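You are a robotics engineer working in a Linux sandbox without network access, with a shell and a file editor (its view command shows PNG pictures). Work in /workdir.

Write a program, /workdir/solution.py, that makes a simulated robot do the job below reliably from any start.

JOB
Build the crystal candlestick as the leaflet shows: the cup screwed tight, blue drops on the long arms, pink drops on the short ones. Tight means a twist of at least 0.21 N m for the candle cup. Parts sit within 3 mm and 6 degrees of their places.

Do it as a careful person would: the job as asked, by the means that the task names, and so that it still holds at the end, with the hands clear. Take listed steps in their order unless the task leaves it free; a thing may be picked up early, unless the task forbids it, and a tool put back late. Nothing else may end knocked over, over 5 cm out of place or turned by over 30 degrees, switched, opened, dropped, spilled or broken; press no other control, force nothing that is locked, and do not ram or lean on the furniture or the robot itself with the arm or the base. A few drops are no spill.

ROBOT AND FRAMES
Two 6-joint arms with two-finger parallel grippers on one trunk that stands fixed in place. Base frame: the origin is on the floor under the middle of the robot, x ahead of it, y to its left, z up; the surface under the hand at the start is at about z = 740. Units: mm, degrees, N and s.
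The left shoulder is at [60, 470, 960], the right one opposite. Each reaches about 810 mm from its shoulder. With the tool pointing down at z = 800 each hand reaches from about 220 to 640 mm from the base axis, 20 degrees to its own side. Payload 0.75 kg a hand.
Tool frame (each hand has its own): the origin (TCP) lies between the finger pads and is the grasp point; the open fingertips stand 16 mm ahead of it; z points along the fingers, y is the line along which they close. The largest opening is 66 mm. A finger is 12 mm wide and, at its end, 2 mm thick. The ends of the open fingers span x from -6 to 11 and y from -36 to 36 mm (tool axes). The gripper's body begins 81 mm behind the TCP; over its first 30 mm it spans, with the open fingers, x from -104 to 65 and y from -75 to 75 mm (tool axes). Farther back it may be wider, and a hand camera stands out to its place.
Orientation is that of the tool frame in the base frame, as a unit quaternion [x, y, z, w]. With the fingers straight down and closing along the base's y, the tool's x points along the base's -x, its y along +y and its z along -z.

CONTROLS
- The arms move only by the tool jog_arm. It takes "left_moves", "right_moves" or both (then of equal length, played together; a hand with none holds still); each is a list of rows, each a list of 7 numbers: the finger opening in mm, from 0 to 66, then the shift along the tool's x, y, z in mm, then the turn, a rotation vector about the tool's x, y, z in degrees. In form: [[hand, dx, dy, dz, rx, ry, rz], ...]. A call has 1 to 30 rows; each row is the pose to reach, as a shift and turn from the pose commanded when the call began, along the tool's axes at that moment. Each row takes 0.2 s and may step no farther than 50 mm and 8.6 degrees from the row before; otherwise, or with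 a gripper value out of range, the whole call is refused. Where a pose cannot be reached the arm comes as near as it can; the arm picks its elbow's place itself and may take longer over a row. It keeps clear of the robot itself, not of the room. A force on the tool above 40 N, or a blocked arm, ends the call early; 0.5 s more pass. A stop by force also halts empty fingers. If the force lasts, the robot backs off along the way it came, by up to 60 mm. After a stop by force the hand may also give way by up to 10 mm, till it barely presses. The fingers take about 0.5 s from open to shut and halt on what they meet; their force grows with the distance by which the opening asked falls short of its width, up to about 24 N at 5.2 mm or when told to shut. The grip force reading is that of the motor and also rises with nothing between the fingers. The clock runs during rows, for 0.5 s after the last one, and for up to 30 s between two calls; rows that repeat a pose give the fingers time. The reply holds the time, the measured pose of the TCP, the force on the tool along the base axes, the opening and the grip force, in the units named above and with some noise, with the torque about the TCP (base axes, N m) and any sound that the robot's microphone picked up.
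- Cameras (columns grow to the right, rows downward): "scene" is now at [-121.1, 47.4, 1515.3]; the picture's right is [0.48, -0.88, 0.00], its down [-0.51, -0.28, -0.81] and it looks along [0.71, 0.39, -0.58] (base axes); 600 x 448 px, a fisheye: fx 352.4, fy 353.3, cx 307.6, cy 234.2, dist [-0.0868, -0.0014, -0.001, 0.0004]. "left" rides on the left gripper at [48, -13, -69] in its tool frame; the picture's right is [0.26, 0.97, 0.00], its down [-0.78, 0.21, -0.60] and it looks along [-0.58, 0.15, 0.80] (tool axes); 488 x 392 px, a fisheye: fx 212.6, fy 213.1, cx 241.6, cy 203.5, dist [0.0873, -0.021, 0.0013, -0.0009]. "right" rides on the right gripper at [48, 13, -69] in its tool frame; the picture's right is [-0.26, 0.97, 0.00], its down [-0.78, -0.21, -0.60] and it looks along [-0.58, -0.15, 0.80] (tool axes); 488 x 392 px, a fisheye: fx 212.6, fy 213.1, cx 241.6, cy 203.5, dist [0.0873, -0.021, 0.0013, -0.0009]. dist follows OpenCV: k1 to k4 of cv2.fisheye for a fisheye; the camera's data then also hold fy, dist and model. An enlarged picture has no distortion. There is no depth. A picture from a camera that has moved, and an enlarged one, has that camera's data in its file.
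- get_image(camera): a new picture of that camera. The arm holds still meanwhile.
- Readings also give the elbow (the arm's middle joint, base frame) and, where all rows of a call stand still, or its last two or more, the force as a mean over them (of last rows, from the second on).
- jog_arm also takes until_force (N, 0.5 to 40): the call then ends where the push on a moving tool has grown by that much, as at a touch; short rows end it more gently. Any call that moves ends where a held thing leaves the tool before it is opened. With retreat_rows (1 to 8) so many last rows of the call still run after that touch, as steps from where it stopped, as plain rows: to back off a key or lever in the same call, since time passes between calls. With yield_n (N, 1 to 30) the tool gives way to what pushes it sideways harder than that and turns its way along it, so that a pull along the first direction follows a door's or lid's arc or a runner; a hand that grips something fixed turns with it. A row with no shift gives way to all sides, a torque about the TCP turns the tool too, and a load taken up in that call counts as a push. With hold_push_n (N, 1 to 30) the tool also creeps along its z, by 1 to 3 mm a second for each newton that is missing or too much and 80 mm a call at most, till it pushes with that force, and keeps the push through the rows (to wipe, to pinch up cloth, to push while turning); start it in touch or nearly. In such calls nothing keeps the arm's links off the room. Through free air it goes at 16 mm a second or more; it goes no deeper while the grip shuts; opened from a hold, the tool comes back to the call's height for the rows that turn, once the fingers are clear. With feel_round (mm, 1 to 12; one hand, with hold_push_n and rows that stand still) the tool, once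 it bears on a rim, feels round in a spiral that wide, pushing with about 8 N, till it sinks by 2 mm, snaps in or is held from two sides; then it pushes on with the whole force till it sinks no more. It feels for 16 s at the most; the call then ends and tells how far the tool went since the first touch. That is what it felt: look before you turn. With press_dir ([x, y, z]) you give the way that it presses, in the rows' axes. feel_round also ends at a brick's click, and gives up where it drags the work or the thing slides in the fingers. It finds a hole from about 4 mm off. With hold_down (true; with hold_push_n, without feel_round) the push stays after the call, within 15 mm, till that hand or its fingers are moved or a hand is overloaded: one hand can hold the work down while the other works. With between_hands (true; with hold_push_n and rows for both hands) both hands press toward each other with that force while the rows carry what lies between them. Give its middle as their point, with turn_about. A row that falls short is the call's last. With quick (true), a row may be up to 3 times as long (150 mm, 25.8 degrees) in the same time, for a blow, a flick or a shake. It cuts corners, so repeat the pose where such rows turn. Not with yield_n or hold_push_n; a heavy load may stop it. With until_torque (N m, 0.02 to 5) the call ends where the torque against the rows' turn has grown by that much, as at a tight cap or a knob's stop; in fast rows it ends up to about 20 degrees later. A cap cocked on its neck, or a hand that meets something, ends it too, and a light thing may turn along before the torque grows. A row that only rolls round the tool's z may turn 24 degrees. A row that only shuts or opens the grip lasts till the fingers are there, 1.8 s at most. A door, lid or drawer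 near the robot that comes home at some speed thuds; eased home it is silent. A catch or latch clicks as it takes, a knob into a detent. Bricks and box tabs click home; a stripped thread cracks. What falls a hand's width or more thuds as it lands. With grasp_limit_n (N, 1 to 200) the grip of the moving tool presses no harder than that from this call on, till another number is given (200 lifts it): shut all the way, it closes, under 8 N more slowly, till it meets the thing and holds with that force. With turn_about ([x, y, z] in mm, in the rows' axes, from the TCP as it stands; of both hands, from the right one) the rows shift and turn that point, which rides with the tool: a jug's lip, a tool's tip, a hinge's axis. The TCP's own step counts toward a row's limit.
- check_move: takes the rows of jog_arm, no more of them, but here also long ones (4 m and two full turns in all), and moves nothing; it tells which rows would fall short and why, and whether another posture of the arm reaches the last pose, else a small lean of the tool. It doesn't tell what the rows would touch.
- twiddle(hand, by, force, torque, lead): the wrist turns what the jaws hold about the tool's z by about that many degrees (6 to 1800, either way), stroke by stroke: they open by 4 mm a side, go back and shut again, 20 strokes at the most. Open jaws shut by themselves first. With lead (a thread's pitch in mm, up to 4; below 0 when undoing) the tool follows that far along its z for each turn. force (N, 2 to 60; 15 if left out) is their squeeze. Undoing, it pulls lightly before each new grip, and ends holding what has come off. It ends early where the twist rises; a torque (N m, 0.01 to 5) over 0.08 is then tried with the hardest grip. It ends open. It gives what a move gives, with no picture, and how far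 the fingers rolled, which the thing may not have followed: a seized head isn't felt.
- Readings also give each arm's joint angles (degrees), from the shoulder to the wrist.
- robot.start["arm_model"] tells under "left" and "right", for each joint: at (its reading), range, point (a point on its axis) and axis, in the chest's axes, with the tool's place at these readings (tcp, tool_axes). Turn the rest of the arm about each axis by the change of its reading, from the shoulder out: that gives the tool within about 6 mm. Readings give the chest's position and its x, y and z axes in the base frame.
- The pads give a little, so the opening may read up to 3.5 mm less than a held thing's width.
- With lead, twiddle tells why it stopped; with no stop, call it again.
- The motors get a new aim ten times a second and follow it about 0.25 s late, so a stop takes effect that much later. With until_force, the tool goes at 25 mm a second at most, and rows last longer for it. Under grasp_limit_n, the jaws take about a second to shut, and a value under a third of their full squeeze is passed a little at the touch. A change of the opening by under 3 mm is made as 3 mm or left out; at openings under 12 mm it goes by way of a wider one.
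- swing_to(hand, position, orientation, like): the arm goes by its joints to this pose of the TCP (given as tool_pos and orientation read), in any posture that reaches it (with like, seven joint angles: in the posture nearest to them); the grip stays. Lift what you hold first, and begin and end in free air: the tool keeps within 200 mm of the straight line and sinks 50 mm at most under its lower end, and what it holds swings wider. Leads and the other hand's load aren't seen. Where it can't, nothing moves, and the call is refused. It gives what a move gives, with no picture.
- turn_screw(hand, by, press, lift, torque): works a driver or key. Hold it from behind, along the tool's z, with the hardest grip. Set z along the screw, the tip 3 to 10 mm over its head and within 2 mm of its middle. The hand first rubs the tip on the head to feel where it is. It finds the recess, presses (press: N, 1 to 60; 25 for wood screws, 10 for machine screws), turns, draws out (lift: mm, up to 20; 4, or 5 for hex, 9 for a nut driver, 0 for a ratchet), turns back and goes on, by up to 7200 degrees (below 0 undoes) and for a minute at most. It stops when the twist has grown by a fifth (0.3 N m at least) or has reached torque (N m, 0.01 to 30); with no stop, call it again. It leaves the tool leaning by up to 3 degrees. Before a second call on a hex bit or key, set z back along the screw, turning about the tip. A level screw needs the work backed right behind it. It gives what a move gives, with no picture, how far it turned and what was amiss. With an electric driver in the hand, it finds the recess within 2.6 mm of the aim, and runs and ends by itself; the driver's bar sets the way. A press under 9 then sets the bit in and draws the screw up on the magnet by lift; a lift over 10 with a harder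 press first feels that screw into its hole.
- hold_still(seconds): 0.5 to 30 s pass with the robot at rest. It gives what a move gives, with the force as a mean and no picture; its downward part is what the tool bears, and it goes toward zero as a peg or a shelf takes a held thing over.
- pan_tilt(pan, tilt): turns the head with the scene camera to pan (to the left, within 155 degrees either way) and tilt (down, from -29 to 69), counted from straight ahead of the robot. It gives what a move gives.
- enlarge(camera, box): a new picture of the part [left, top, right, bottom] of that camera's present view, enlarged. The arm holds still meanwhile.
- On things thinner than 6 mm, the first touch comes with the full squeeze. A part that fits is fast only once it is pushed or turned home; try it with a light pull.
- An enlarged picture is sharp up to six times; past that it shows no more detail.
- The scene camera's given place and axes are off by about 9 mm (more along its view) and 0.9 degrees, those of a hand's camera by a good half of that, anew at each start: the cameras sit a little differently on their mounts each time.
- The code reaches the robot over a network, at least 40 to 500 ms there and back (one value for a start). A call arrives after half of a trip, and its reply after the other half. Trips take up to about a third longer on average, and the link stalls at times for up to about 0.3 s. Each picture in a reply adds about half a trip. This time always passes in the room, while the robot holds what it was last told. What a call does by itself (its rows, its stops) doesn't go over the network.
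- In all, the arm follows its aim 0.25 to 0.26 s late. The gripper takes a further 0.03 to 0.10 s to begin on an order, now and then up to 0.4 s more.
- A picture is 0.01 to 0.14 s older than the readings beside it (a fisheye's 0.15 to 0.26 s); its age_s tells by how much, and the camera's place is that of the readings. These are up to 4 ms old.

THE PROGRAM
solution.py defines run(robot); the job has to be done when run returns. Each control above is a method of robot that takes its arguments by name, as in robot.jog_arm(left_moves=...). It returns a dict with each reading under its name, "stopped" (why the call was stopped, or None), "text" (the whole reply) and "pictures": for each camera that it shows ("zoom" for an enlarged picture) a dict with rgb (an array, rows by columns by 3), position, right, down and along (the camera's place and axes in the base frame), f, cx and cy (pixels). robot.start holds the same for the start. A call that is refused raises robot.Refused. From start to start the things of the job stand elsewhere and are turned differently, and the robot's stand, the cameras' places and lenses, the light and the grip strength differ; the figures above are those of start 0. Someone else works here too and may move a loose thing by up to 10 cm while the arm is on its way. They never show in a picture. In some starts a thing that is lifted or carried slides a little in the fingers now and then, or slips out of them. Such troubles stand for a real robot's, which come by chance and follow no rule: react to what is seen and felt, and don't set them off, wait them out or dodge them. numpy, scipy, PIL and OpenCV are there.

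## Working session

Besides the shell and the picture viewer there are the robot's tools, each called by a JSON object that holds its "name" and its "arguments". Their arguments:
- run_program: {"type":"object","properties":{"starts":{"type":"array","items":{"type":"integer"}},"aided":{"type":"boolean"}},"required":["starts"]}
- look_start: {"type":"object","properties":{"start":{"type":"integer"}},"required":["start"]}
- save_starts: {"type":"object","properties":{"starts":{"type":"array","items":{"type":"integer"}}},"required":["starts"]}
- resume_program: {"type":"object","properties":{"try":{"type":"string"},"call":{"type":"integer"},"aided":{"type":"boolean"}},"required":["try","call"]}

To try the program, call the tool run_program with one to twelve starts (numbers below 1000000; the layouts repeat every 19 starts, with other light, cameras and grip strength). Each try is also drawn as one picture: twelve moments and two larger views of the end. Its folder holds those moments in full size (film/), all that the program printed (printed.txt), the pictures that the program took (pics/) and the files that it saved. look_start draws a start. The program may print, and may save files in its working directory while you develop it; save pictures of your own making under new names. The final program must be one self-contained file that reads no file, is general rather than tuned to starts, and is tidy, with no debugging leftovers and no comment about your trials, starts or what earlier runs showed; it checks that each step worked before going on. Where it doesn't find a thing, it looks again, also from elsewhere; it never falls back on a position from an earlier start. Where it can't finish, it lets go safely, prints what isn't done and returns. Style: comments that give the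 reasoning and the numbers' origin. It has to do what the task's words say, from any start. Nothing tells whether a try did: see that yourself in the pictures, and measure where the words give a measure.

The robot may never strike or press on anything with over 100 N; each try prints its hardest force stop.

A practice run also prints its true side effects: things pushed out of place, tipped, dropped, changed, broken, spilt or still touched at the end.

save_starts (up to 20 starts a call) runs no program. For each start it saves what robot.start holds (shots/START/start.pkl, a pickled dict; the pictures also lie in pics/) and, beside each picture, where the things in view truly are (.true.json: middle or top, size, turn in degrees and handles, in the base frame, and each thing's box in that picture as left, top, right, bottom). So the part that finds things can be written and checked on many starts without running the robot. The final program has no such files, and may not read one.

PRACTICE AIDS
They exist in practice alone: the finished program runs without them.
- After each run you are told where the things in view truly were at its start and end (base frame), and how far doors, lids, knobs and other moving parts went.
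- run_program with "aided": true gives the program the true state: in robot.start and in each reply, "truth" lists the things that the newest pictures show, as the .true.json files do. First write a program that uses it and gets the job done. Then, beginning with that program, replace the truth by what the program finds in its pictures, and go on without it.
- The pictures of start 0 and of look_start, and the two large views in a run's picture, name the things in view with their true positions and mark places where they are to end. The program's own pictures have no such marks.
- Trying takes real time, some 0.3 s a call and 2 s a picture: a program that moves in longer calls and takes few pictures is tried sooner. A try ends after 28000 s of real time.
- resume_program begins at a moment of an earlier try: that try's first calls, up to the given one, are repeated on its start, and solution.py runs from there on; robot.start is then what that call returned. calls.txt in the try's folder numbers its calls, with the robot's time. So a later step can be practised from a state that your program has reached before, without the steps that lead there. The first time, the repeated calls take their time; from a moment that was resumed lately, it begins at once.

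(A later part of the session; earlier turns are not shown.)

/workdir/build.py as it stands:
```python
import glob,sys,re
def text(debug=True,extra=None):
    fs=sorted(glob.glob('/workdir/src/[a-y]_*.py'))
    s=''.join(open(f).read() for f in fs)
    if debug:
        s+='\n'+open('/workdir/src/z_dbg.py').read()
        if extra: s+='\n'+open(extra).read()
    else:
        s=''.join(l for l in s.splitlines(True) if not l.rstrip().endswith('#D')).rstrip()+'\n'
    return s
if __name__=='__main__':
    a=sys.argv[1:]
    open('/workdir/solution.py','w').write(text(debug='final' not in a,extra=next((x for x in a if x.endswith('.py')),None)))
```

```bash
cd /workdir && cp -r src dev/src_043 && python3 build.py final && wc -l solution.py && sed -n 1,520p solution.py
```

```text
2441 solution.py
"""Builds the crystal candlestick of the leaflet.

The arms' readings are off by millimetres and degrees, so nothing is taken on trust: the outlines
of the parts are fitted in enlarged pictures, and one Kalman filter learns from these fits where
the parts are and how arms and cameras differ from their readings. All lengths are in mm and all
angles in radians, unless multiplied by DEG.
"""
import itertools
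from collections import Counter
from contextlib import suppress
from functools import partial

import cv2
import numpy as np
from scipy.spatial import ConvexHull
from scipy.spatial.transform import Rotation

DEG = np.pi / 180
TABLE = 740.0
X, Y, Z = np.eye(3)
SIDES = ('left', 'right')


class Setback(Exception):
    """A step did not work out; the message says what was seen or felt."""


# ---------------------------------------------------------------- frames

def turn(vector):
    return cv2.Rodrigues(np.asarray(vector, float))[0]


def frame(place=(0, 0, 0), axes=np.eye(3)):
    pose = np.eye(4)
    pose[:3, :3], pose[:3, 3] = axes, place
    return pose


def inverse(pose):
    return frame(-pose[:3, 3] @ pose[:3, :3], pose[:3, :3].T)


def carry(pose, points):
    return np.asarray(points, float) @ pose[:3, :3].T + pose[:3, 3]


def shifted(pose, shift):
    return frame(pose[:3, 3] + shift, pose[:3, :3])


def nudged(pose, twist):
    """The pose shifted by twist[:3] and turned by twist[3:] about its own origin."""
    return frame(pose[:3, 3] + twist[:3], turn(twist[3:]) @ pose[:3, :3])


def between(first, second):
    """The twist that nudges the first pose into the second."""
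    spin = Rotation.from_matrix(second[:3, :3] @ first[:3, :3].T).as_rotvec()
    return np.r_[second[:3, 3] - first[:3, 3], spin]


def upright(place, yaw=0.0):
    return frame(place, turn(yaw * Z))


def heading(vector):
    return np.arctan2(vector[1], vector[0])


def level(angle):
    return np.array([np.cos(angle), np.sin(angle), 0.0])


def on_table(pose):
    """The pose set straight and onto the table."""
    return upright([pose[0, 3], pose[1, 3], TABLE], heading(pose[:, 0]))


def wrapped(angle, period=2 * np.pi):
    return (angle + period / 2) % period - period / 2


def lean_of(pose):
    return np.arccos(np.clip(pose[2, 2], -1, 1))


def tool_axes(yaw, tilt):
    """Fingers closing level and leaning by tilt toward the heading yaw, the camera behind them."""
    return turn(yaw * Z) @ turn(-tilt * Y) @ np.diag([-1.0, 1.0, -1.0])


def lever(point, axes=np.eye(3)):
    """Maps a twist about this point, along these axes, to the same twist about the origin."""
    matrix = np.zeros((6, 6))
    matrix[:3, :3] = matrix[3:, 3:] = axes
    matrix[:3, 3:] = np.cross(point, axes.T).T
    return matrix


def spread(shift, spin):
    """Standard deviations of a twist from mm and degrees, one or three of each."""
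    return np.r_[np.ones(3) * shift, np.ones(3) * spin * DEG]


# ---------------------------------------------------------------- arm geometry

# From robot.start["arm_model"]: shoulder to elbow to wrist to TCP. The elbow sits 60 mm off the
# upper arm's line, which bends the zero of two joints by 11.2 degrees.
UPPER_ARM, FOREARM, HAND, ELBOW_BEND = 305.9, 300.0, 199.7, 11.22 * DEG
SHOULDER = {'left': np.array([60.0, 470.0, 960.0]), 'right': np.array([60.0, -470.0, 960.0])}
MIRROR = {'left': -1, 'right': 1}
# The joints' ranges less a margin. Elbow and wrist stay bent: a straight elbow may fold the other
# way, and the two rolls of a straight wrist line up.
JOINT_LOW = np.array([-120, -95, 17, -100, 14, -168]) * DEG
JOINT_HIGH = np.array([120, 67, 150, 100, 120, 168]) * DEG


def forward(side, q):
    """The tool's pose, and a point on and the direction of each joint's axis."""
    sign, shoulder = MIRROR[side], SHOULDER[side]
    upper = turn(sign * q[0] * Z) @ turn((q[1] + ELBOW_BEND) * Y)
    elbow = shoulder + UPPER_ARM * upper[:, 2]
    fore = upper @ turn((q[2] - ELBOW_BEND) * Y) @ turn(sign * q[3] * Z)
    wrist = elbow + FOREARM * fore[:, 2]
    tool = fore @ turn(q[4] * Y) @ turn(sign * q[5] * Z)
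    points = np.array([shoulder, shoulder, elbow, wrist, wrist, wrist])
    axes = np.array([sign * Z, upper[:, 1], upper[:, 1], sign * fore[:, 2], fore[:, 1],
                     sign * tool[:, 2]])
    return frame(wrist + HAND * tool[:, 2], tool), points, axes


def joints_for(side, pose, least_bend=0.0):
    """Joint angles, elbow up, for this pose or the nearest that leaves the elbow so far bent."""
    sign = MIRROR[side]
    wrist = pose[:3, 3] - HAND * pose[:3, 2] - SHOULDER[side]
    bend = np.arccos(np.clip((wrist @ wrist - UPPER_ARM ** 2 - FOREARM ** 2)
                             / (2 * UPPER_ARM * FOREARM), -1, np.cos(least_bend)))
    pitch = (np.arctan2(np.hypot(wrist[0], wrist[1]), wrist[2])
             - np.arctan2(FOREARM * np.sin(bend), UPPER_ARM + FOREARM * np.cos(bend)))
    rest = (turn(heading(wrist) * Z) @ turn((pitch + bend) * Y)).T @ pose[:3, :3]
    return np.array([sign * heading(wrist), pitch - ELBOW_BEND, bend + ELBOW_BEND,
                     sign * heading(rest[:, 2]), np.arccos(np.clip(rest[2, 2], -1, 1)),
                     sign * np.arctan2(rest[2, 1], -rest[2, 0])])


def gravity_load(tool, points, axes, payload=0.0):
    """Rough weight torque on each joint in N m, for links of about 1 kg each."""
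    masses = ((1.0, (points[0] + points[2]) / 2, 2), (1.0, (points[2] + points[3]) / 2, 3),
              (1.0, carry(tool, [10, 0, -110]), 6), (payload, tool[:3, 3], 6))
    load = np.zeros(6)
    for mass, centre, count in masses:
        load[:count] -= 0.00981 * mass * np.cross(axes, centre - points)[:count, 2]
    return load


# ---------------------------------------------------------------- shapes
# Measured in enlarged pictures. A part's origin is the middle of its underside.

class Piece:
    """A convex solid of one colour. Its true edges may lie `rough` off, as rounded ones do."""

    def __init__(self, colour, corners, rough=0.05):
        self.colour, self.rough, self.corners = colour, rough, np.asarray(corners, float)
        self.planes = np.unique(ConvexHull(self.corners).equations.round(5), axis=0)
        self.centre = self.corners.mean(0)
        self.radius = np.linalg.norm(self.corners - self.centre, axis=1).max()

    def entry(self, eye, rays):
        """How far along each ray, in ray lengths, it enters the piece; infinite if it misses."""
        rate = rays @ self.planes[:, :3].T + 1e-12
        meet = -(self.planes[:, :3] @ eye + self.planes[:, 3]) / rate
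        enter = np.where(rate < 0, meet, -np.inf).max(1)
        leave = np.where(rate > 0, meet, np.inf).min(1)
        return np.where((enter < leave) & (leave > 0), enter, np.inf)

    def distance(self, points):
        """A lower bound of each point's distance; negative inside."""
        return (points @ self.planes[:, :3].T + self.planes[:, 3]).max(-1)


def lathe(profile, sides=24):
    """The corners of a turned shape from its (radius, height) pairs."""
    return np.array([radius * level(2 * np.pi * k / sides) + height * Z
                     for radius, height in profile for k in range(sides)])


def block(xs, ys, zs):
    return np.array(list(itertools.product(xs, ys, zs)), float)


# Heights on the foot: its collar, the round rod, the square that keys the crown, the thread.
COLLAR_TOP, CROWN_SEAT, KEY_TOP, STEM_TOP = 32.0, 130.0, 145.0, 153.0
HUB_HEIGHT, RING_RADIUS, WIRE = 16.0, 10.0, 1.22
ARM_LENGTH = {'blue': 84.0, 'pink': 62.0}
DROP_HEIGHT = {'blue': 82.0, 'pink': 60.0}
HOLDER_TOP, DROP_PITCH, DROP_FOOTING = 26.0, 46.0, 8.0      # its holes: their spacing and floor


def crown_pieces():
    """The hub and eight arms, long and short by turns, each with a notch between two posts."""
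    pieces = [Piece('gold', lathe([(11.5, 0), (11.5, 15.3), (10.8, HUB_HEIGHT)]))]
    for k in range(8):
        end, width = ARM_LENGTH['pink' if k % 2 else 'blue'], (-1.4, 1.4)
        for xs, zs in (((11, end), (0, 3)), ((end - 3, end), (3, 8)),
                       ((end - 16, end - 13), (3, 7))):
            pieces.append(Piece('gold', block(xs, width, zs) @ turn(k * 45 * DEG * Z).T))
    return pieces


def drop_pieces(colour):
    """The prism, its cap and the ring, which stands in the y-z plane."""
    top = DROP_HEIGHT[colour]
    pieces = [Piece(colour, lathe([(3, 0), (7.25, 8), (7.25, top - 29.2), (4.9, top - 24.2)], 8),
                    rough=0.12),
              Piece('gold', lathe([(4.8, top - 24.2), (2.2, top - 19.2)], 16))]
    section = lathe([(WIRE, 0)], 8) + (RING_RADIUS - WIRE) * Y
    for k in range(16):
        ends = np.vstack([section @ turn(step * np.pi / 8 * X).T for step in (k, k + 1)])
        pieces.append(Piece('gold', ends + (top - RING_RADIUS) * Z))
    return pieces


SHAPES = {
    'foot': [Piece('dark', block((-50, 50), (-50, 50), (0, 21)), rough=0.8),
             Piece('gold', lathe([(20, 21), (20, 24), (10, COLLAR_TOP)]), rough=0.6),
             Piece('gold', lathe([(4.4, COLLAR_TOP), (4.4, CROWN_SEAT)], 16)),
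             Piece('gold', block((-3.1, 3.1), (-3.1, 3.1), (CROWN_SEAT, KEY_TOP))),
             Piece('gold', lathe([(3, KEY_TOP), (3, STEM_TOP - 1), (2.2, STEM_TOP)], 16))],
    # The beads have 12 and 10 facets; these are their mean radii.
    'round bead': [Piece('purple', lathe([(10.9, 0), (19.6, 6), (23.7, 15), (23.7, 27),
                                          (19.6, 36), (10.9, 42)]), rough=0.3)],
    'long bead': [Piece('teal', lathe([(8.9, 0), (13.8, 8.5), (16.7, 21), (16.7, 35),
                                       (13.8, 47.5), (8.9, 56)]), rough=0.3)],
    'crown': crown_pieces(),
    'cup': [Piece('gold', lathe([(9.5, 0), (9.5, 9.5)])),
            Piece('gold', lathe([(10, 9.5), (14.5, 14.5), (15.1, 31)]), rough=0.2)],
    'candle': [Piece('red', lathe([(10.5, 0), (10.5, 61), (4, 68)]))],
    'blue': drop_pieces('blue'),
    'pink': drop_pieces('pink'),
    'blue holder': [Piece('wood', block((-95, 95), (-22, 22), (0, HOLDER_TOP)))],
    'pink holder': [Piece('wood', block((-95, 95), (-22, 22), (0, HOLDER_TOP)))],
}
HOLES = [frame([(k - 1.5) * DROP_PITCH, 0, DROP_FOOTING]) for k in range(4)]
# The part of a drop's prism that sticks out of its holder.
PRISMS = {colour: Piece(colour, lathe([(7.25, HOLDER_TOP - DROP_FOOTING), (7.25, top - 29.2),
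                                       (4.9, top - 24.2)], 8), rough=0.5)
          for colour, top in DROP_HEIGHT.items()}
# For each kind: the height at which the pads take it, how far ahead of the TCP that is on the
# pads, and its width there. The crown is taken by its hub, above the arms; a drop by its ring.
GRIPS = {'foot': (100, 4, 8.8), 'round bead': (21, 8, 47), 'long bead': (28, 8, 33),
         'crown': (11, 10, 23), 'cup': (23, 6, 30), 'candle': (48, 5, 21),
         'blue': (DROP_HEIGHT['blue'] - RING_RADIUS, 10, 20),
         'pink': (DROP_HEIGHT['pink'] - RING_RADIUS, 10, 20)}
# The like for a part that has fallen over; a drop is then taken by its prism.
SIDE_GRIPS = {**GRIPS, 'cup': (19, 6, 30),
              **{colour: (top - 35, 10, 13.4) for colour, top in DROP_HEIGHT.items()}}
# How a fallen part can come to rest: the leans of its axis (degrees) that its profile allows.
LEANS = {'round bead': (90, 67, 38), 'long bead': (90,), 'cup': (88, 70, 180), 'candle': (90,),
         'blue': (90,), 'pink': (90,)}


def surface_points(pieces, spacing=8.0):
    """Points all over a shape, to keep the hand away from."""
    points = []
    for piece in pieces:
        grid = block(*(np.linspace(low, high, int((high - low) / spacing) + 2)
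                       for low, high in zip(piece.corners.min(0), piece.corners.max(0))))
        points += [piece.corners, grid[abs(piece.distance(grid)) < 2]]
    points = np.vstack(points)
    return points[np.unique(np.round(points / 6), axis=0, return_index=True)[1]]


CORNERS = {kind: np.vstack([piece.corners for piece in pieces]) for kind, pieces in SHAPES.items()}
HEIGHT = {kind: corners[:, 2].max() for kind, corners in CORNERS.items()}
SURFACES = {kind: surface_points(pieces) for kind, pieces in SHAPES.items()}
HULLS = {kind: Piece('hull', points) for kind, points in SURFACES.items()}
RADIUS = {kind: np.hypot(points[:, 0], points[:, 1]).max() for kind, points in SURFACES.items()}

# One finger in the tool frame, y counted outward from its pad: the tapering tip, and the arch
# behind it, which only hides things and bumps into them.
FINGER_TIP = np.vstack([block((-2.4, 7.5), (0, 2), [16]),
                        [[-16.4, 3.9, -25], [12.2, 3.9, -25], [-7.4, 20, -25], [15.9, 19.7, -25]]])
FINGER_ARCH = np.vstack([FINGER_TIP[4:], block((-24, 24), (4, 40), (-50, -81))])
FINGERS = {sign: [Piece('finger', FINGER_TIP * [1, sign, 1]),
                  Piece('finger', FINGER_ARCH * [1, sign, 1])] for sign in (-1, 1)}
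# The gripper's body as the manual gives it, and the camera that stands out from it.
HAND_BODY = [Piece('finger', block((-104, 65), (-75, 75), (-81, -111))),
             Piece('finger', block((-104, 75), (-75, 75), (-111, -230))),
             Piece('finger', block((30, 72), (-36, 36), (-60, -111)))]
# The robot's own platform, which juts out toward the table.
PLATFORM = Piece('finger', block((-400, 180), (-700, 700), (600, 838)))


def finger_solids(tool, opening):
    return [(piece, tool @ frame(sign * opening / 2 * Y))
            for sign, pieces in FINGERS.items() for piece in pieces]


# ---------------------------------------------------------------- pictures

# Hue, half its range (degrees) and the saturation from which a colour counts fully, once the
# picture is divided by the table's colour. The beads' facets are nearly grey at a grazing angle.
COLOURS = {'gold': (40, 24, 0.5), 'purple': (280, 36, 0.14), 'teal': (190, 24, 0.12),
           'blue': (205, 28, 0.35), 'pink': (344, 22, 0.42), 'red': (2, 17, 0.33)}


def table_colour(rgb):
    """The commonest colour among the brighter pixels, which is the table's."""
    pixels = cv2.resize(rgb, (80, 80), interpolation=cv2.INTER_AREA).reshape(-1, 3) + 1.0
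    pixels = pixels[pixels[:, 1] >= np.percentile(pixels[:, 1], 50)]
    tint = pixels / pixels[:, 1:2]
    centre = np.median(tint, axis=0)
    for width in (0.1, 0.05, 0.03):
        weight = np.exp(-0.5 * ((tint - centre) ** 2).sum(1) / width ** 2) + 1e-12
        centre = weight @ tint / weight.sum()
    return centre


def camera_pose(data):
    axes = np.array([data['right'], data['down'], data['along']], float).T
    return frame(data['position'], Rotation.from_matrix(axes).as_matrix())


def fisheye_pixels(data, points):
    """Where points given in the camera's axes lie in its plain picture."""
    off_axis = np.hypot(points[:, 0], points[:, 1]) + 1e-9
    angle = np.arctan2(off_axis, points[:, 2])
    bent = angle * np.polyval(np.r_[data['dist'][::-1], 1], angle ** 2)
    return ([data['cx'], data['cy']]
            + points[:, :2] * (bent / off_axis)[:, None] * [data['f'], data['fy']])


def sample(image, pixels):
    pixels = np.asarray(pixels, np.float32)
    return cv2.remap(image, pixels[..., 0], pixels[..., 1], cv2.INTER_LINEAR,
                     borderMode=cv2.BORDER_REPLICATE)


class Picture:
    """An enlarged picture, scaled so that the lit table is about 1 in all three colours."""

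    def __init__(self, camera, data, white):
        self.camera = camera
        self.focal, self.middle = data['f'], np.array([data['cx'], data['cy']])
        rgb = (data['rgb'] / white).astype(np.float32)
        self.rgb = rgb / max(float(np.percentile(rgb[::4, ::4, 1], 85)), 20.0)
        self.size = np.array(rgb.shape[1::-1])
        self.hsv = cv2.cvtColor(cv2.GaussianBlur(self.rgb, (0, 0), 0.8) + 0.02, cv2.COLOR_RGB2HSV)
        self.cache = {}

    def project(self, points):
        """Pixels of points given in the camera's axes."""
        return self.middle + self.focal * points[..., :2] / np.maximum(points[..., 2:], 1.0)

    def inside(self, pixels, border=4):
        return ((pixels >= border) & (pixels < self.size - border)).all(-1)

    def mask(self, colour):
        """From 0 to 1, how much each pixel has this colour."""
        if colour not in self.cache:
            hue, saturation, value = cv2.split(self.hsv)
            if colour in COLOURS:
                middle, width, full = COLOURS[colour]
                mask = (np.clip((width - abs(wrapped(hue - middle, 360))) / 8, 0, 1)
                        * np.clip(2 * saturation / full - 1, 0, 1))
            else:     # the foot and the fingers are dark and grey
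                mask = np.clip((0.62 - value) / 0.25, 0, 1) * np.clip(3 - 5 * saturation, 0, 1)
            self.cache[colour] = mask.astype(np.float32)
        return self.cache[colour]

    def slope(self, colour, blur):
        """The blurred mask's gradient, of length 1 at a clean edge."""
        if (colour, blur) not in self.cache:
            soft = cv2.GaussianBlur(self.mask(colour), (0, 0), blur)
            self.cache[colour, blur] = cv2.merge(
                [cv2.Sobel(soft, -1, dx, 1 - dx, scale=np.hypot(blur, 0.8) * 2.5 / 8)
                 for dx in (1, 0)])
        return self.cache[colour, blur]


class Outline:
    """Points along the visible outline of some solids, all given in the camera's axes."""

    def __init__(self, picture, solids, others, pivot, keep=None):
        self.picture = picture
        found = [self.trace(piece, pose) for piece, pose in solids]
        self.points, self.normals = (np.vstack([part[k] for part in found]) for k in (0, 1))
        counts = [len(part[0]) for part in found]
        self.colours = np.repeat([piece.colour for piece, _ in solids], counts)
        rough = np.repeat([piece.rough for piece, _ in solids], counts)
        self.blur = np.hypot(0.6, rough * picture.focal / self.points[:, 2])    # pixels
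        self.pixels = picture.project(self.points)
        self.select(picture.inside(self.pixels) & (self.points[:, 2] > 20))
        if keep:
            self.select(keep(self.points))
        self.select(~self.hidden(solids + others))
        # How each pixel moves under a twist of the solids about the pivot.
        x, y, z = self.points.T
        by_shift = picture.focal * np.array([[1 / z, 0 * z, -x / z ** 2],
                                             [0 * z, 1 / z, -y / z ** 2]]).transpose(2, 0, 1)
        by_spin = np.cross((self.points - pivot)[:, None], by_shift)
        self.motion = np.concatenate([by_shift, by_spin], axis=2)
        self.across = np.einsum('ni,nij->nj', self.normals, self.motion)

    def __len__(self):
        return len(self.points)

    def select(self, chosen):
        for name in ('points', 'normals', 'colours', 'blur', 'pixels'):
            setattr(self, name, getattr(self, name)[chosen])

    def trace(self, piece, pose, spacing=4.0):
        """Evenly spaced points round one solid's silhouette, with their outward normals."""
        corners = carry(pose, piece.corners)
        pixels = self.picture.project(corners)
        hull = cv2.convexHull(pixels.astype(np.float32), returnPoints=False)[:, 0]
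        ahead = np.roll(hull, -1)
        edges = pixels[ahead] - pixels[hull]
        lengths = np.hypot(*edges.T) + 1e-9
        run = np.r_[0, np.cumsum(lengths)]
        stops = np.arange(spacing / 2, run[-1], max(spacing, run[-1] / 600))
        k = np.searchsorted(run, stops) - 1
        share = ((stops - run[k]) / lengths[k])[:, None]
        first, second = corners[hull[k]], corners[ahead[k]]
        # Even steps in the picture are even steps in the inverse of depth.
        near, far = (1 - share) / np.maximum(first[:, 2:], 1), share / np.maximum(second[:, 2:], 1)
        normals = edges[k, ::-1] * [1, -1] / lengths[k, None]
        return (near * first + far * second) / (near + far), normals

    def hidden(self, solids):
        """Points with something in front of them, or with their own colour just outside."""
        outside = (self.pixels + 2 * self.normals - self.picture.middle) / self.picture.focal
        rays = np.c_[outside, np.ones(len(self))] * self.points[:, 2:]
        ways = rays / np.linalg.norm(rays, axis=1, keepdims=True)
        hidden = np.zeros(len(self), bool)
        for piece, pose in solids:
            centre = carry(pose, piece.centre)
            near = np.flatnonzero(centre @ centre - (ways @ centre) ** 2 < piece.radius ** 2)
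            if len(near):
                depth = piece.entry(-pose[:3, 3] @ pose[:3, :3], rays[near] @ pose[:3, :3])
                alike = self.colours[near] == piece.colour
                hidden[near] |= (depth < 1) | (np.isfinite(depth) & alike)
        return hidden

    def search(self, doubt, random):
        """The twist within this covariance that lays the outline best on its colours' borders,
        which are blurred at first, by as much as the outline may be off, and then ever less."""
        some = random.permutation(len(self))[:130]
        pixels, normals, colours = self.pixels[some], self.normals[some], self.colours[some]

        def score(twists, blur):
            moved = pixels + np.einsum('nij,hj->hni', self.motion[some], twists, optimize=True)
            slopes = [(sample(self.picture.slope(colour, blur), moved[:, colours == colour])
                       * normals[colours == colour]).sum(2) for colour in sorted(set(colours))]
            return np.clip(-np.hstack(slopes), -0.3, 0.7).mean(1)

        reach = np.sqrt(np.trace(self.across.T @ self.across @ doubt) / len(self))
        blurs = [blur for blur in (12, 8, 5, 3, 2) if blur < reach / 1.5] + [1.2]
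        return self.breed(np.zeros(6), 2 * doubt, doubt, blurs, score, random)

    def settle(self, now, doubt, random, reach=7):
        """The like on edges of any colour, since facets seen at a grazing angle lose theirs."""
        steps, _, fitting = self.profiles(reach)
        fitting = np.sqrt(np.clip(fitting, 0, 0.4)).astype(np.float32)
        rows = np.arange(len(self))

        def score(twists, blur):
            soft = cv2.GaussianBlur(fitting, (13, 1), 2 * blur)
            columns = np.rint(((twists - now) @ self.across.T - steps[0]) * 2).astype(int)
            return 2 * soft[rows, np.clip(columns, 0, len(steps) - 1)].mean(1)

        first = np.linalg.inv(np.linalg.inv(doubt) + self.across.T @ self.across / len(self))
        return self.breed(now, first, doubt, (1.5, 1.0, 0.7), score, random)

    def breed(self, start, step, doubt, blurs, score, random):
        """For each blur: 900 twists scattered round the best 12, by about that blur's width."""
        best, belief = start[None], np.linalg.inv(doubt)
        for blur in blurs:
            twists = np.vstack([best, best[random.integers(len(best), size=900)]
                                + random.standard_normal((900, 6)) @ np.linalg.cholesky(step).T])
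            merit = score(twists, blur) - 0.004 * ((twists @ belief) * twists).sum(1)
            best = twists[np.argsort(-merit)[:12]]
            step = np.linalg.inv(belief + self.across.T @ self.across / len(self) * 3 / blur ** 2)
        return best[0]

    def profiles(self, reach):
        """Along each point's normal: the contrast, and the part of it that suits the outline."""
        steps = np.arange(-reach - 2.5, reach + 2.6, 0.5)
        line = self.pixels[:, None] + steps[:, None] * self.normals[:, None]
        sideways = self.normals[:, None, ::-1] * [1, -1]
        shade = sum(sample(self.picture.rgb, line + k * sideways) for k in (-1, 0, 1)) / 3
        own = np.zeros(line.shape[:2])
        for colour in set(self.colours):
            chosen = self.colours == colour
            own[chosen] = sample(self.picture.mask(colour), line[chosen])
        contrast = np.linalg.norm(shade[:, 3:-7] - shade[:, 7:-3], axis=2)
        inner, outer = own[:, :-10], own[:, 10:]
        return steps[5:-5], contrast, contrast * (0.4 + 0.6 * inner) * (1 - 0.75 * outer)

    def edges(self, reach):
        """For each point, how far out the nearest fitting edge lies (pixels) and its strength."""
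        steps, contrast, fitting = self.profiles(reach)
        peak = (fitting * np.exp(-0.5 * (steps / reach) ** 2)).argmax(1)
        window = np.clip(peak[:, None] + np.arange(-2, 3), 0, len(steps) - 1)
        weight = np.take_along_axis(contrast, window, 1) ** 3 + 1e-12
        return (weight * steps[window]).sum(1) / weight.sum(1), fitting[np.arange(len(self)), peak]

    def colour_share(self):
        """How much of the band just inside the outline has the right colour."""
        inner = self.pixels[:, None] - self.normals[:, None] * np.array([1.5, 3.0, 8.0])[:, None]
        return sum(sample(self.picture.mask(colour), inner[self.colours == colour]).max(1).sum()
                   for colour in set(self.colours)) / len(self)


# ---------------------------------------------------------------- what is known

# Doubt about a part (mm, degrees) that stands on the table, beyond that about x, y and yaw.
STANDING = spread([0, 0, 0.1], [0.15, 0.15, 0])
IN_HOLE = spread([0.7, 0.7, 0.3], [1, 1, 2])
```

```bash
cd /workdir && sed -n 520,1030p solution.py
```

```text
IN_HOLE = spread([0.7, 0.7, 0.3], [1, 1, 2])
# The share by which a part's size in a picture misleads about its distance: facets, soft edges.
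SIZE_DOUBT = {'round bead': 0.03, 'long bead': 0.035, 'blue': 0.01, 'pink': 0.01, 'cup': 0.015,
              'candle': 0.01}
# What the arm's model leaves unexplained; it is new after some 15 degrees of joint travel.
LOCAL_ERROR, LOCAL_SPAN = spread(0.5, 0.2), 15 * DEG
NOWHERE = frame([0, 0, -1000])     # where a part is kept while it can't be found


class Filter:
    """Errors of all poses in one vector, with their covariance."""

    def __init__(self):
        self.x, self.cov = np.zeros(0), np.zeros((0, 0))

    def add(self, doubt):
        slot = slice(len(self.x), len(self.x) + len(doubt))
        self.x, self.cov = np.pad(self.x, (0, len(doubt))), np.pad(self.cov, (0, len(doubt)))
        self.fade(slot, 0, doubt)
        return slot

    def fade(self, slot, kept, doubt):
        """Keeps a share of these errors and adds new doubt to them."""
        self.x[slot] *= kept
        self.cov[slot] *= kept
        self.cov[:, slot] *= kept
        self.cov[slot, slot] += np.diag(np.square(doubt))

    def rates(self, slot, block_of_rates):
        """A 6 by n matrix: the twist about the origin for each unit of error."""
        rates = np.zeros((6, len(self.x)))
        rates[:, slot] = block_of_rates
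        return rates


class Thing:
    """A part. Its parent is the hand that holds it, the part that it rests on, or None.

    Its error is a twist along the parent's axes about the point where it is gripped, since that
    is where it would swing in the fingers or on a hook.
    """

    def __init__(self, errors, kind, pose=NOWHERE, doubt=STANDING, parent=None):
        self.errors, self.kind, self.slot = errors, kind, errors.add(doubt)
        self.base, self.parent = pose, parent
        self.name = kind + ' drop' * (kind in DROP_HEIGHT)
        self.pivot = GRIPS[kind][0] * Z if kind in GRIPS else np.zeros(3)

    def put(self, pose, doubt, parent=None):
        """Starts afresh from this pose, given in the parent's frame if there is one."""
        self.errors.fade(self.slot, 0, doubt)
        self.base, self.parent = pose, parent

    def loosen(self, doubt):
        self.errors.fade(self.slot, 1, doubt)

    @property
    def root(self):
        return self.parent.root if isinstance(self.parent, Thing) else self

    @property
    def built_in(self):
        return self.root is not self and self.root.kind == 'foot'

    @property
    def missing(self):
        return self.root.base is NOWHERE

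    @property
    def lies(self):
        return not self.parent and lean_of(self.pose) > 20 * DEG

    @property
    def hand(self):
        return self.root.parent

    @property
    def own(self):
        return nudged(self.base @ frame(self.pivot), self.errors.x[self.slot]) @ frame(-self.pivot)

    @property
    def pose(self):
        return self.parent.pose @ self.own if self.parent else self.own

    @property
    def place(self):
        return self.pose[:3, 3]

    @property
    def middle(self):
        return carry(self.pose, HEIGHT[self.kind] / 2 * Z)

    @property
    def yaw(self):
        return heading(self.pose[:, 0])

    def rates(self):
        pivot = carry(self.pose, self.pivot)
        if not self.parent:
            return self.errors.rates(self.slot, lever(pivot))
        return (self.parent.rates()
                + self.errors.rates(self.slot, lever(pivot, self.parent.pose[:3, :3])))

    def solids(self):
        pose = self.pose
        return [(piece, pose) for piece in SHAPES[self.kind]]

    def marks(self):
        """The solids by which it is known in a picture, and the things that they belong to."""
        return self.solids(), [self]


class Holder(Thing):
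    """Its wood is too like the table, so it is known by the prisms that stick out of it."""

    def __init__(self, errors, colour):
        super().__init__(errors, colour + ' holder')
        self.drops = [Thing(errors, colour, hole, IN_HOLE, self) for hole in HOLES]

    def marks(self):
        drops = [drop for drop in self.drops if drop.parent is self]
        return [(PRISMS[drop.kind], drop.pose) for drop in drops], drops


class HeadCamera:
    """The scene camera; the manual has it off by 9 mm, more along its view, and by 0.9 degrees."""

    def __init__(self, errors, data):
        self.errors, self.name, self.lens, self.white = errors, 'scene', data, None
        self.slot, self.given = errors.add(spread([7, 7, 14], 0.8)), camera_pose(data)

    @property
    def eye(self):
        return self.given @ nudged(np.eye(4), self.errors.x[self.slot])

    def eye_rates(self):
        eye = self.eye
        return self.errors.rates(self.slot, lever(eye[:3, 3], eye[:3, :3]))


class ArmModel:
    """Where an arm's tool and camera truly are for the joint angles q that it reads.

    The errors: each joint's zero and its bending under weight, the shoulder's pose, the camera's
    mount, and a small rest that changes from place to place.
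    """

    def __init__(self, errors, side, start):
        self.errors, self.name, self.lens = errors, side, start['pictures'][side]
        self.white, self.payload, self.opening = None, 0.0, start[side + '_grip_width']
        self.q = self.seen_at = joints_for(side, self.pose_in(start))
        self.mount = inverse(self.pose_in(start)) @ camera_pose(self.lens)
        # The manual has the tool off by some millimetres but 2 to 6 degrees: mostly at the wrist.
        self.zeros = errors.add(np.array([0.7, 0.7, 0.7, 2.5, 2.5, 2.5]) * DEG)
        self.bending = errors.add(np.array([0, 0.06, 0.12, 0.6, 0.6, 0.6]) * DEG)
        self.shoulder = errors.add(spread(5, 0.5))
        self.local = errors.add(LOCAL_ERROR)
        self.camera = errors.add(spread([4, 4, 8], 0.5))      # most along its view

    def pose_in(self, reply):
        return frame(reply[self.name + '_tool_pos'],
                     Rotation.from_quat(reply[self.name + '_orientation']).as_matrix())

    def age(self):
        """Before a picture: forgets the local error as far as the arm has moved since the last."""
        kept = np.exp(-0.5 * np.sum((self.q - self.seen_at) ** 2) / LOCAL_SPAN ** 2)
        kept = min(kept, 0.98)
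        self.errors.fade(self.local, kept, LOCAL_ERROR * np.sqrt(1 - kept ** 2))
        self.seen_at = self.q

    def chain(self, q):
        """Like forward, but with the errors known so far, and with the joints' loads."""
        x, shoulder = self.errors.x, frame(SHOULDER[self.name])
        load = gravity_load(*forward(self.name, q), self.payload)
        tool, points, axes = forward(self.name, q + x[self.zeros] + x[self.bending] * load)
        moved = nudged(shoulder, x[self.shoulder]) @ inverse(shoulder)
        tool = nudged(moved @ tool, x[self.local])
        return tool, carry(moved, points), axes @ moved[:3, :3].T, load

    def tool_at(self, q):
        return self.chain(q)[0]

    def joints_to(self, tool):
        """The readings at which the tool truly has this pose; just out of range if it's too far."""
        asked = tool
        for _ in range(4):
            q = joints_for(self.name, asked)
            asked = nudged(asked, between(self.tool_at(q), tool))
        return joints_for(self.name, asked, JOINT_LOW[2] - ELBOW_BEND - 1e-6)

    @property
    def tool(self):
        return self.tool_at(self.q)

    pose = tool     # the frame of what it holds

    @property
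    def eye(self):
        return self.tool @ self.mount @ nudged(np.eye(4), self.errors.x[self.camera])

    def rates(self):
        tool, points, axes, load = self.chain(self.q)
        joints = np.c_[np.cross(points, axes), axes].T
        rates = self.errors.rates(self.zeros, joints)
        rates[:, self.bending] = joints * load
        rates[:, self.shoulder], rates[:, self.local] = lever(points[0]), lever(tool[:3, 3])
        return rates

    def eye_rates(self):
        eye = self.eye
        return self.rates() + self.errors.rates(self.camera, lever(eye[:3, 3], eye[:3, :3]))


class Fingertips:
    """A hand's own fingertips as something to fit, which tells where its camera sits."""

    kind = 'fingers'

    def __init__(self, hand):
        self.hand, self.rates = hand, hand.rates

    @property
    def pose(self):
        return self.hand.tool

    def marks(self):
        return finger_solids(self.hand.tool, self.hand.opening)[::2], []


class World:
    """The parts and the cameras, and the fit that corrects them by a picture."""

    def __init__(self):
        self.errors, self.arms = Filter(), {}
        self.things = [Thing(self.errors, kind) for kind in GRIPS if kind not in DROP_HEIGHT]
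        for colour in DROP_HEIGHT:
            holder = Holder(self.errors, colour)
            self.things += [holder] + holder.drops
        self.random, self.unconfirmed = np.random.default_rng(0), []
        # Where the open table ends along each column of GRID, and points on what stands behind.
        self.back, self.clutter = GRID[-1, :, 0], np.zeros((0, 3))

    def all(self, kind):
        return [thing for thing in self.things if thing.kind == kind]

    def obstacles(self, skip=()):
        return np.vstack([self.clutter] + [carry(thing.pose, SURFACES[thing.kind])
                                           for thing in self.things
                                           if not (thing in skip or thing.hand or thing.missing)])

    def outline(self, picture, thing, pivot, extra):
        """The thing's outline as now expected, nudged by a further twist about the pivot."""
        view = inverse(picture.camera.eye)
        centre = carry(view @ thing.pose, pivot)
        moved = nudged(frame(centre), extra) @ frame(-centre) @ view
        marks, owners = thing.marks()
        others = [solid for other in self.things if not (other in owners or other.missing)
                  for solid in other.solids()]
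        others, keep = others + [(PLATFORM, np.eye(4))], None
        if thing.kind == 'fingers':
            # Only the foremost 30 mm of a finger are as straight as its model.
            def keep(points):
                return abs(carry(inverse(view @ thing.pose), points)[:, 2] - 1) < 17
        else:
            others += [solid for arm in self.arms.values()
                       for solid in finger_solids(arm.tool, arm.opening)]
        return Outline(picture, [(piece, moved @ pose) for piece, pose in marks],
                       [(piece, view @ pose) for piece, pose in others], centre, keep)

    def fit(self, picture, thing, least=0.5):
        """Corrects everything by the thing's outline and returns the fit's merit, up to 1; or
        changes nothing and returns 0 if less than that share of the outline is found.

        This is an iterated Kalman update. What the picture tells is the twist of the thing against
        the camera; a little of it is put down to the picture alone (extra).
        """
        errors, camera = self.errors, picture.camera
        before, extra = errors.x.copy(), np.zeros(6)
        pivot = np.zeros(3) if thing.kind == 'fingers' else HULLS[thing.kind].centre
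        found = 0.0
        for stage in ('search', 'settle', 3, 2.5):
            outline = self.outline(picture, thing, pivot, extra)
            if len(outline) < 20:
                found = 0.0
                break
            eye, centre = camera.eye, carry(thing.pose, pivot)
            rates = np.linalg.solve(lever(centre, eye[:3, :3]), thing.rates() - camera.eye_rates())
            ray = np.r_[carry(inverse(eye), centre), 0, 0, 0]
            pixel = ray[2] / picture.focal / RADIUS.get(thing.kind, 20)
            size_doubt = np.hypot(SIZE_DOUBT.get(thing.kind, 0.003), pixel)
            own_doubt = (np.diag(spread(0.05 + 0.0003 * ray[2], 0.15) ** 2)
                         + np.outer(ray, ray) * size_doubt ** 2)
            doubt = rates @ errors.cov @ rates.T + own_doubt
            now = rates @ (errors.x - before) + extra
            if stage == 'search':
                twist = outline.search(doubt, self.random)
            elif stage == 'settle':
                twist = outline.settle(now, doubt, self.random)
            else:
                offset, contrast = outline.edges(stage)
                miss = offset
                for _ in range(5):
                    # Neighbouring points err alike, so a whole outline counts as 40 at most.
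                    weight = (np.clip(contrast / 0.15, 0, 1) ** 2 * min(1, 40 / len(outline))
                              / (outline.blur * (1 + (miss / 2.5 / outline.blur) ** 2)) ** 2)
                    told = outline.across.T * weight @ outline.across
                    twist = np.linalg.solve(np.linalg.inv(doubt) + told,
                                            outline.across.T @ (weight * offset) + told @ now)
                    miss = offset - outline.across @ (twist - now)
                found = np.average((abs(miss) < 2 * outline.blur) & (contrast > 0.04),
                                   weights=1 / outline.blur)
            pull = np.linalg.solve(doubt, twist)
            errors.x, extra = before + errors.cov @ rates.T @ pull, own_doubt @ pull
        share = outline.colour_share() if found else 0.0
        # Deep shade takes the colour away; a clear outline makes up for that. A twist of over six
        # standard deviations is some other thing's.
        good = found >= least and share >= min(0.5, 1.1 - found) and pull @ twist < 40
        if not good:
            errors.x = before
            return 0.0
        gain = errors.cov @ rates.T
        errors.cov = errors.cov - gain @ np.linalg.solve(np.eye(6) + told @ doubt, told) @ gain.T
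        errors.cov = (errors.cov + errors.cov.T) / 2
        return found * share

    def best_fit(self, picture, thing, poses, doubt, least=0.5, moved=None, handicap=None):
        """Tries the thing, or the one to be moved with it, in each pose: (merit, best found)."""
        errors, moved, best = self.errors, moved or thing, (0.0, None)
        saved = errors.x.copy(), errors.cov.copy(), moved.base
        for pose in poses:
            moved.put(pose, doubt, moved.parent)
            merit = self.fit(picture, thing, least) - (handicap(moved.own) if handicap else 0)
            if merit > best[0]:
                best = merit, moved.own
            errors.x, errors.cov, moved.base = saved[0].copy(), saved[1].copy(), saved[2]
        return best

    def colour_share(self, picture, thing):
        """How well the picture bears out that the thing is there; a half if it would be hidden."""
        outline = self.outline(picture, thing, np.zeros(3), np.zeros(6))
        return outline.colour_share() if len(outline) >= 12 else 0.5


# ---------------------------------------------------------------- the table from the head camera

FARTHEST = 700.0      # the x beyond which no hand could take a part
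CELL = 5.0
GRID = np.stack(np.meshgrid(np.arange(150, 950, CELL), np.arange(-550, 600, CELL), [TABLE],
                            indexing='ij'), -1)[:, :, 0]
# For each kind: its telling colour, that colour's height and breadth, and the turns to try.
MARKS = {'foot': ('dark', 15, 20, range(-45, 45, 15)), 'crown': ('gold', 8, 8, range(-45, 45, 10)),
         'round bead': ('purple', 21, 10, [0]), 'long bead': ('teal', 28, 10, [0]),
         'candle': ('red', 35, 10, [0]), 'cup': ('gold', 18, 8, [0]),
         'blue holder': ('blue', 45, 25, range(-60, 61, 15)),
         'pink holder': ('pink', 35, 30, range(-60, 61, 15)),
         'blue': ('blue', 31, 8, []), 'pink': ('pink', 20, 8, [])}
TUMBLED = spread([12, 12, 1], [7, 7, 10])     # doubt about a part that is tried on its side


def tumbled(kind, place, lean, yaw, roll=0.0):
    """Resting over this place, with its top leaning toward yaw and its side at roll beneath."""
    pose = frame(axes=turn(yaw * Z) @ turn(lean * Y)) @ upright(-MARKS[kind][1] * Z, -roll)
    return shifted(pose, place - carry(pose, CORNERS[kind])[:, 2].min() * Z)


def bore_contrast(picture, pose):
    """By how much the round bead's bore, 6 mm in radius, is darker than the face all round it,
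    if the bead has this pose. Each end counts as far as it is turned to the camera."""
    pose, height, contrast = inverse(picture.camera.eye) @ pose, HEIGHT['round bead'], 0.0
    for end, outward in ((0, -pose[:3, 2]), (height, pose[:3, 2])):
        rings = carry(pose, lathe([(4.3, end), (7.7, end)], 16)).reshape(2, 16, 3)
        facing = -outward @ rings[0, 0] / np.linalg.norm(rings[0, 0])
        inside, outside = np.log(sample(picture.rgb, picture.project(rings)).max(2) + 0.02)
        contrast += max(0, facing - 0.15) * np.clip(outside - inside, -1, 0.4).mean()
    return contrast


def enlarge(robot, camera, points, margin=0.0, widest=150):
    """An enlarged picture's data, framing these points with a margin in mm."""
    ahead = carry(inverse(camera.eye), points)
    pixels = fisheye_pixels(camera.lens, ahead)
    size = np.array(camera.lens['rgb'].shape[1::-1])
    scale = camera.lens['f'] / np.linalg.norm(ahead.mean(0))
    half = np.ptp(pixels, axis=0).max() / 2 + margin * scale
    half = np.clip(half, size[0] / 12, widest)      # more than six times shows nothing new
    centre = np.clip((pixels.max(0) + pixels.min(0)) / 2, half + 1, size - half - 1)
    box = np.r_[centre - half, centre + half].round(1).tolist()
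    return robot.enlarge(camera=camera.name, box=box)['pictures']['zoom']


def panorama(robot, head):
    """The whole work area in one picture, pieced together from two enlarged ones."""
    tiles = [enlarge(robot, head, block((210, 760), ys, [TABLE]), 20)
             for ys in ((0, 500), (-460, 40))]
    focal = min(tile['f'] for tile in tiles)
    corners = np.vstack([(np.array([[0, 0], tile['rgb'].shape[1::-1]]) - [tile['cx'], tile['cy']])
                         * focal / tile['f'] for tile in tiles])
    middle, size = -corners.min(0), np.ptp(corners, axis=0).astype(int)
    rgb = np.zeros((size[1], size[0], 3), np.uint8)
    for tile in tiles:
        scale = focal / tile['f']
        warp = np.c_[np.eye(2) * scale, middle - scale * np.array([tile['cx'], tile['cy']])]
        cv2.warpAffine(np.ascontiguousarray(tile['rgb']), warp, tuple(size), rgb,
                       cv2.INTER_LINEAR, cv2.BORDER_TRANSPARENT)
    white = np.mean([table_colour(tile['rgb']) for tile in tiles], axis=0)
    return Picture(head, dict(tiles[0], rgb=rgb, f=focal, cx=middle[0], cy=middle[1]), white)


class Survey:
    """A wide picture of the table, in which to find parts whose places aren't known."""

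    def __init__(self, world, picture):
        self.world, self.picture = world, picture
        _, saturation, value = cv2.split(picture.hsv)
        self.plain = cv2.medianBlur(((saturation < 0.13) & (value > 0.5)).astype(np.uint8), 5)

    def pixels(self, points):
        return self.picture.project(carry(inverse(self.picture.camera.eye), points))

    def from_above(self, image, height=0.0, breadth=1.0):
        """The image's values over GRID at this height, blurred by that breadth."""
        pixels = self.pixels(GRID + height * Z)
        seen = sample(cv2.blur(image.astype(np.float32), (3, 3)), pixels)
        return cv2.GaussianBlur(seen * self.picture.inside(pixels), (0, 0), breadth / CELL)

    def covered(self, things, grow):
        """The pixels that these things take up, with all that rests on them."""
        mask = np.zeros(self.plain.shape, np.uint8)
        for thing in self.world.things:
            for piece, pose in thing.solids() if thing.root in things else []:
                outline = self.pixels(carry(pose, piece.corners)).round().astype(np.int32)
                cv2.fillConvexPoly(mask, cv2.convexHull(outline), 1)
        return cv2.dilate(mask, np.ones((2 * grow + 1, 2 * grow + 1), np.uint8))

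    def in_front(self, thing, places):
        """Whether it could stand there. The sample at the back of the table has the same parts."""
        back = np.interp(places[..., 1], GRID[0, :, 1], self.world.back)
        return places[..., 0] < np.minimum(FARTHEST, back + RADIUS[thing.kind] + 20)

    def sightings(self, thing, count=5):
        """Places below the strongest patches of its colour that have bare table around."""
        colour, height, breadth, _ = MARKS[thing.kind]
        taken = self.covered([other for other in self.world.things
                              if other is not thing and not other.missing], 2)
        strength = self.from_above(self.picture.mask(colour) * (1 - taken), height, breadth)
        if thing.kind == 'foot':
            strength *= np.sqrt(self.from_above(self.picture.mask('gold'), COLLAR_TOP, 10))
        strength *= np.clip(self.from_above(self.plain | taken, height, 50) / 0.5, 0, 1) ** 4
        peaks = ((strength == cv2.dilate(strength, np.ones((9, 9), np.uint8))) & (strength > 0.005)
                 & self.in_front(thing, GRID))
        return GRID[peaks][np.argsort(-strength[peaks])[:count]]

    def fit_standing(self, thing, place):
        """The (merit, pose, doubt) of the best fit upright near this place."""
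        _, _, breadth, yaws = MARKS[thing.kind]
        doubt = STANDING + spread([max(breadth, 12), 12, 0], [0, 0, 7])
        first = 0.0 if thing.lies else thing.yaw
        poses = [upright(place, first + yaw * DEG) for yaw in yaws]
        merit, pose = self.world.best_fit(self.picture, thing, poses, doubt)
        return merit, on_table(pose) if merit else None, doubt

    def fit_lying(self, thing, place):
        """The like fallen over. A drop lies on a facet, with its ring 22.5 degrees off level."""
        kind, height = thing.kind, MARKS[thing.kind][1]
        ray = place + height * Z - self.picture.camera.eye[:3, 3]
        place = place + (RADIUS[kind] - height) * (ray / ray[2] - Z)
        rolls = (-22.5, 22.5) if kind in DROP_HEIGHT else (0,)
        poses = [tumbled(kind, place, *np.radians(angles))
                 for angles in itertools.product(LEANS[kind], range(0, 360, 24), rolls)]
        merit, pose = self.world.best_fit(self.picture, thing, poses, TUMBLED)
        return merit - 0.1, pose, TUMBLED / 2     # out of so many tries one fits a little by chance

    def find(self, thing, fallen=False):
        """Puts the thing where its outline fits best; leaves it as it was if there is no fit."""
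        ways = [self.fit_standing] + [self.fit_lying] * (fallen and thing.kind in LEANS)
        best, most = None, 0.0
        for place, way in itertools.product(self.sightings(thing), ways):
            merit, pose, doubt = way(thing, place)
            if merit > most and self.in_front(thing, pose[:3, 3]):
                best, most = (pose, doubt), merit
            if most > 0.8:
                break
        if best is None:
            return False
        thing.put(*best)
        return self.world.fit(self.picture, thing) > 0

    def map_table(self):
        """Which cells of GRID are open table. The table itself shows no sharp edges, so it ends
        at the nearest ones that aren't the parts'; what stands behind becomes an obstacle."""
        ours = self.covered([thing for thing in self.world.things if not thing.missing], 12)
        soft = cv2.GaussianBlur(self.picture.rgb, (0, 0), 1.2)
        sharp = np.linalg.norm(cv2.morphologyEx(soft, cv2.MORPH_GRADIENT, np.ones((3, 3))), axis=2)
        edges = self.from_above((sharp > 0.13) & (ours == 0), breadth=3) > 0.2
        x, y = GRID[..., 0], GRID[..., 1]
        back = cv2.erode(np.where(edges & (x > 540), x, x.max()).min(0)[None], np.ones((1, 17)))[0]
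        front = np.median(np.where(edges & (x < 330), x, x.min()).max(0))
        # Heights can't be seen, so take it all to rise a little more steeply than the leaflet.
        slope = (x >= back) & (x < back + 170) & (abs(y) < 440)
        raised = GRID + (10 + 1.6 * (x - back))[..., None] * Z
        self.world.back, self.world.clutter = back, raised[::3, ::4][slope[::3, ::4]]
        return (x > front) & (x < back) & (y > -400) & (y < 480)


# ---------------------------------------------------------------- moving an arm

# A joint stays behind its aim by a band of friction against its last direction of travel, by a
# share of its load (per N m) and by a rest. These are first guesses; each move refines them.
LAG = np.array([[0.12, 0.74, 0.38, 0.12, 0.16, 0.13],
                [0, -0.115, -0.1, -0.5, -0.4, 0],
                [0, 0, 0, 0, 0, 0]]).T * DEG
```

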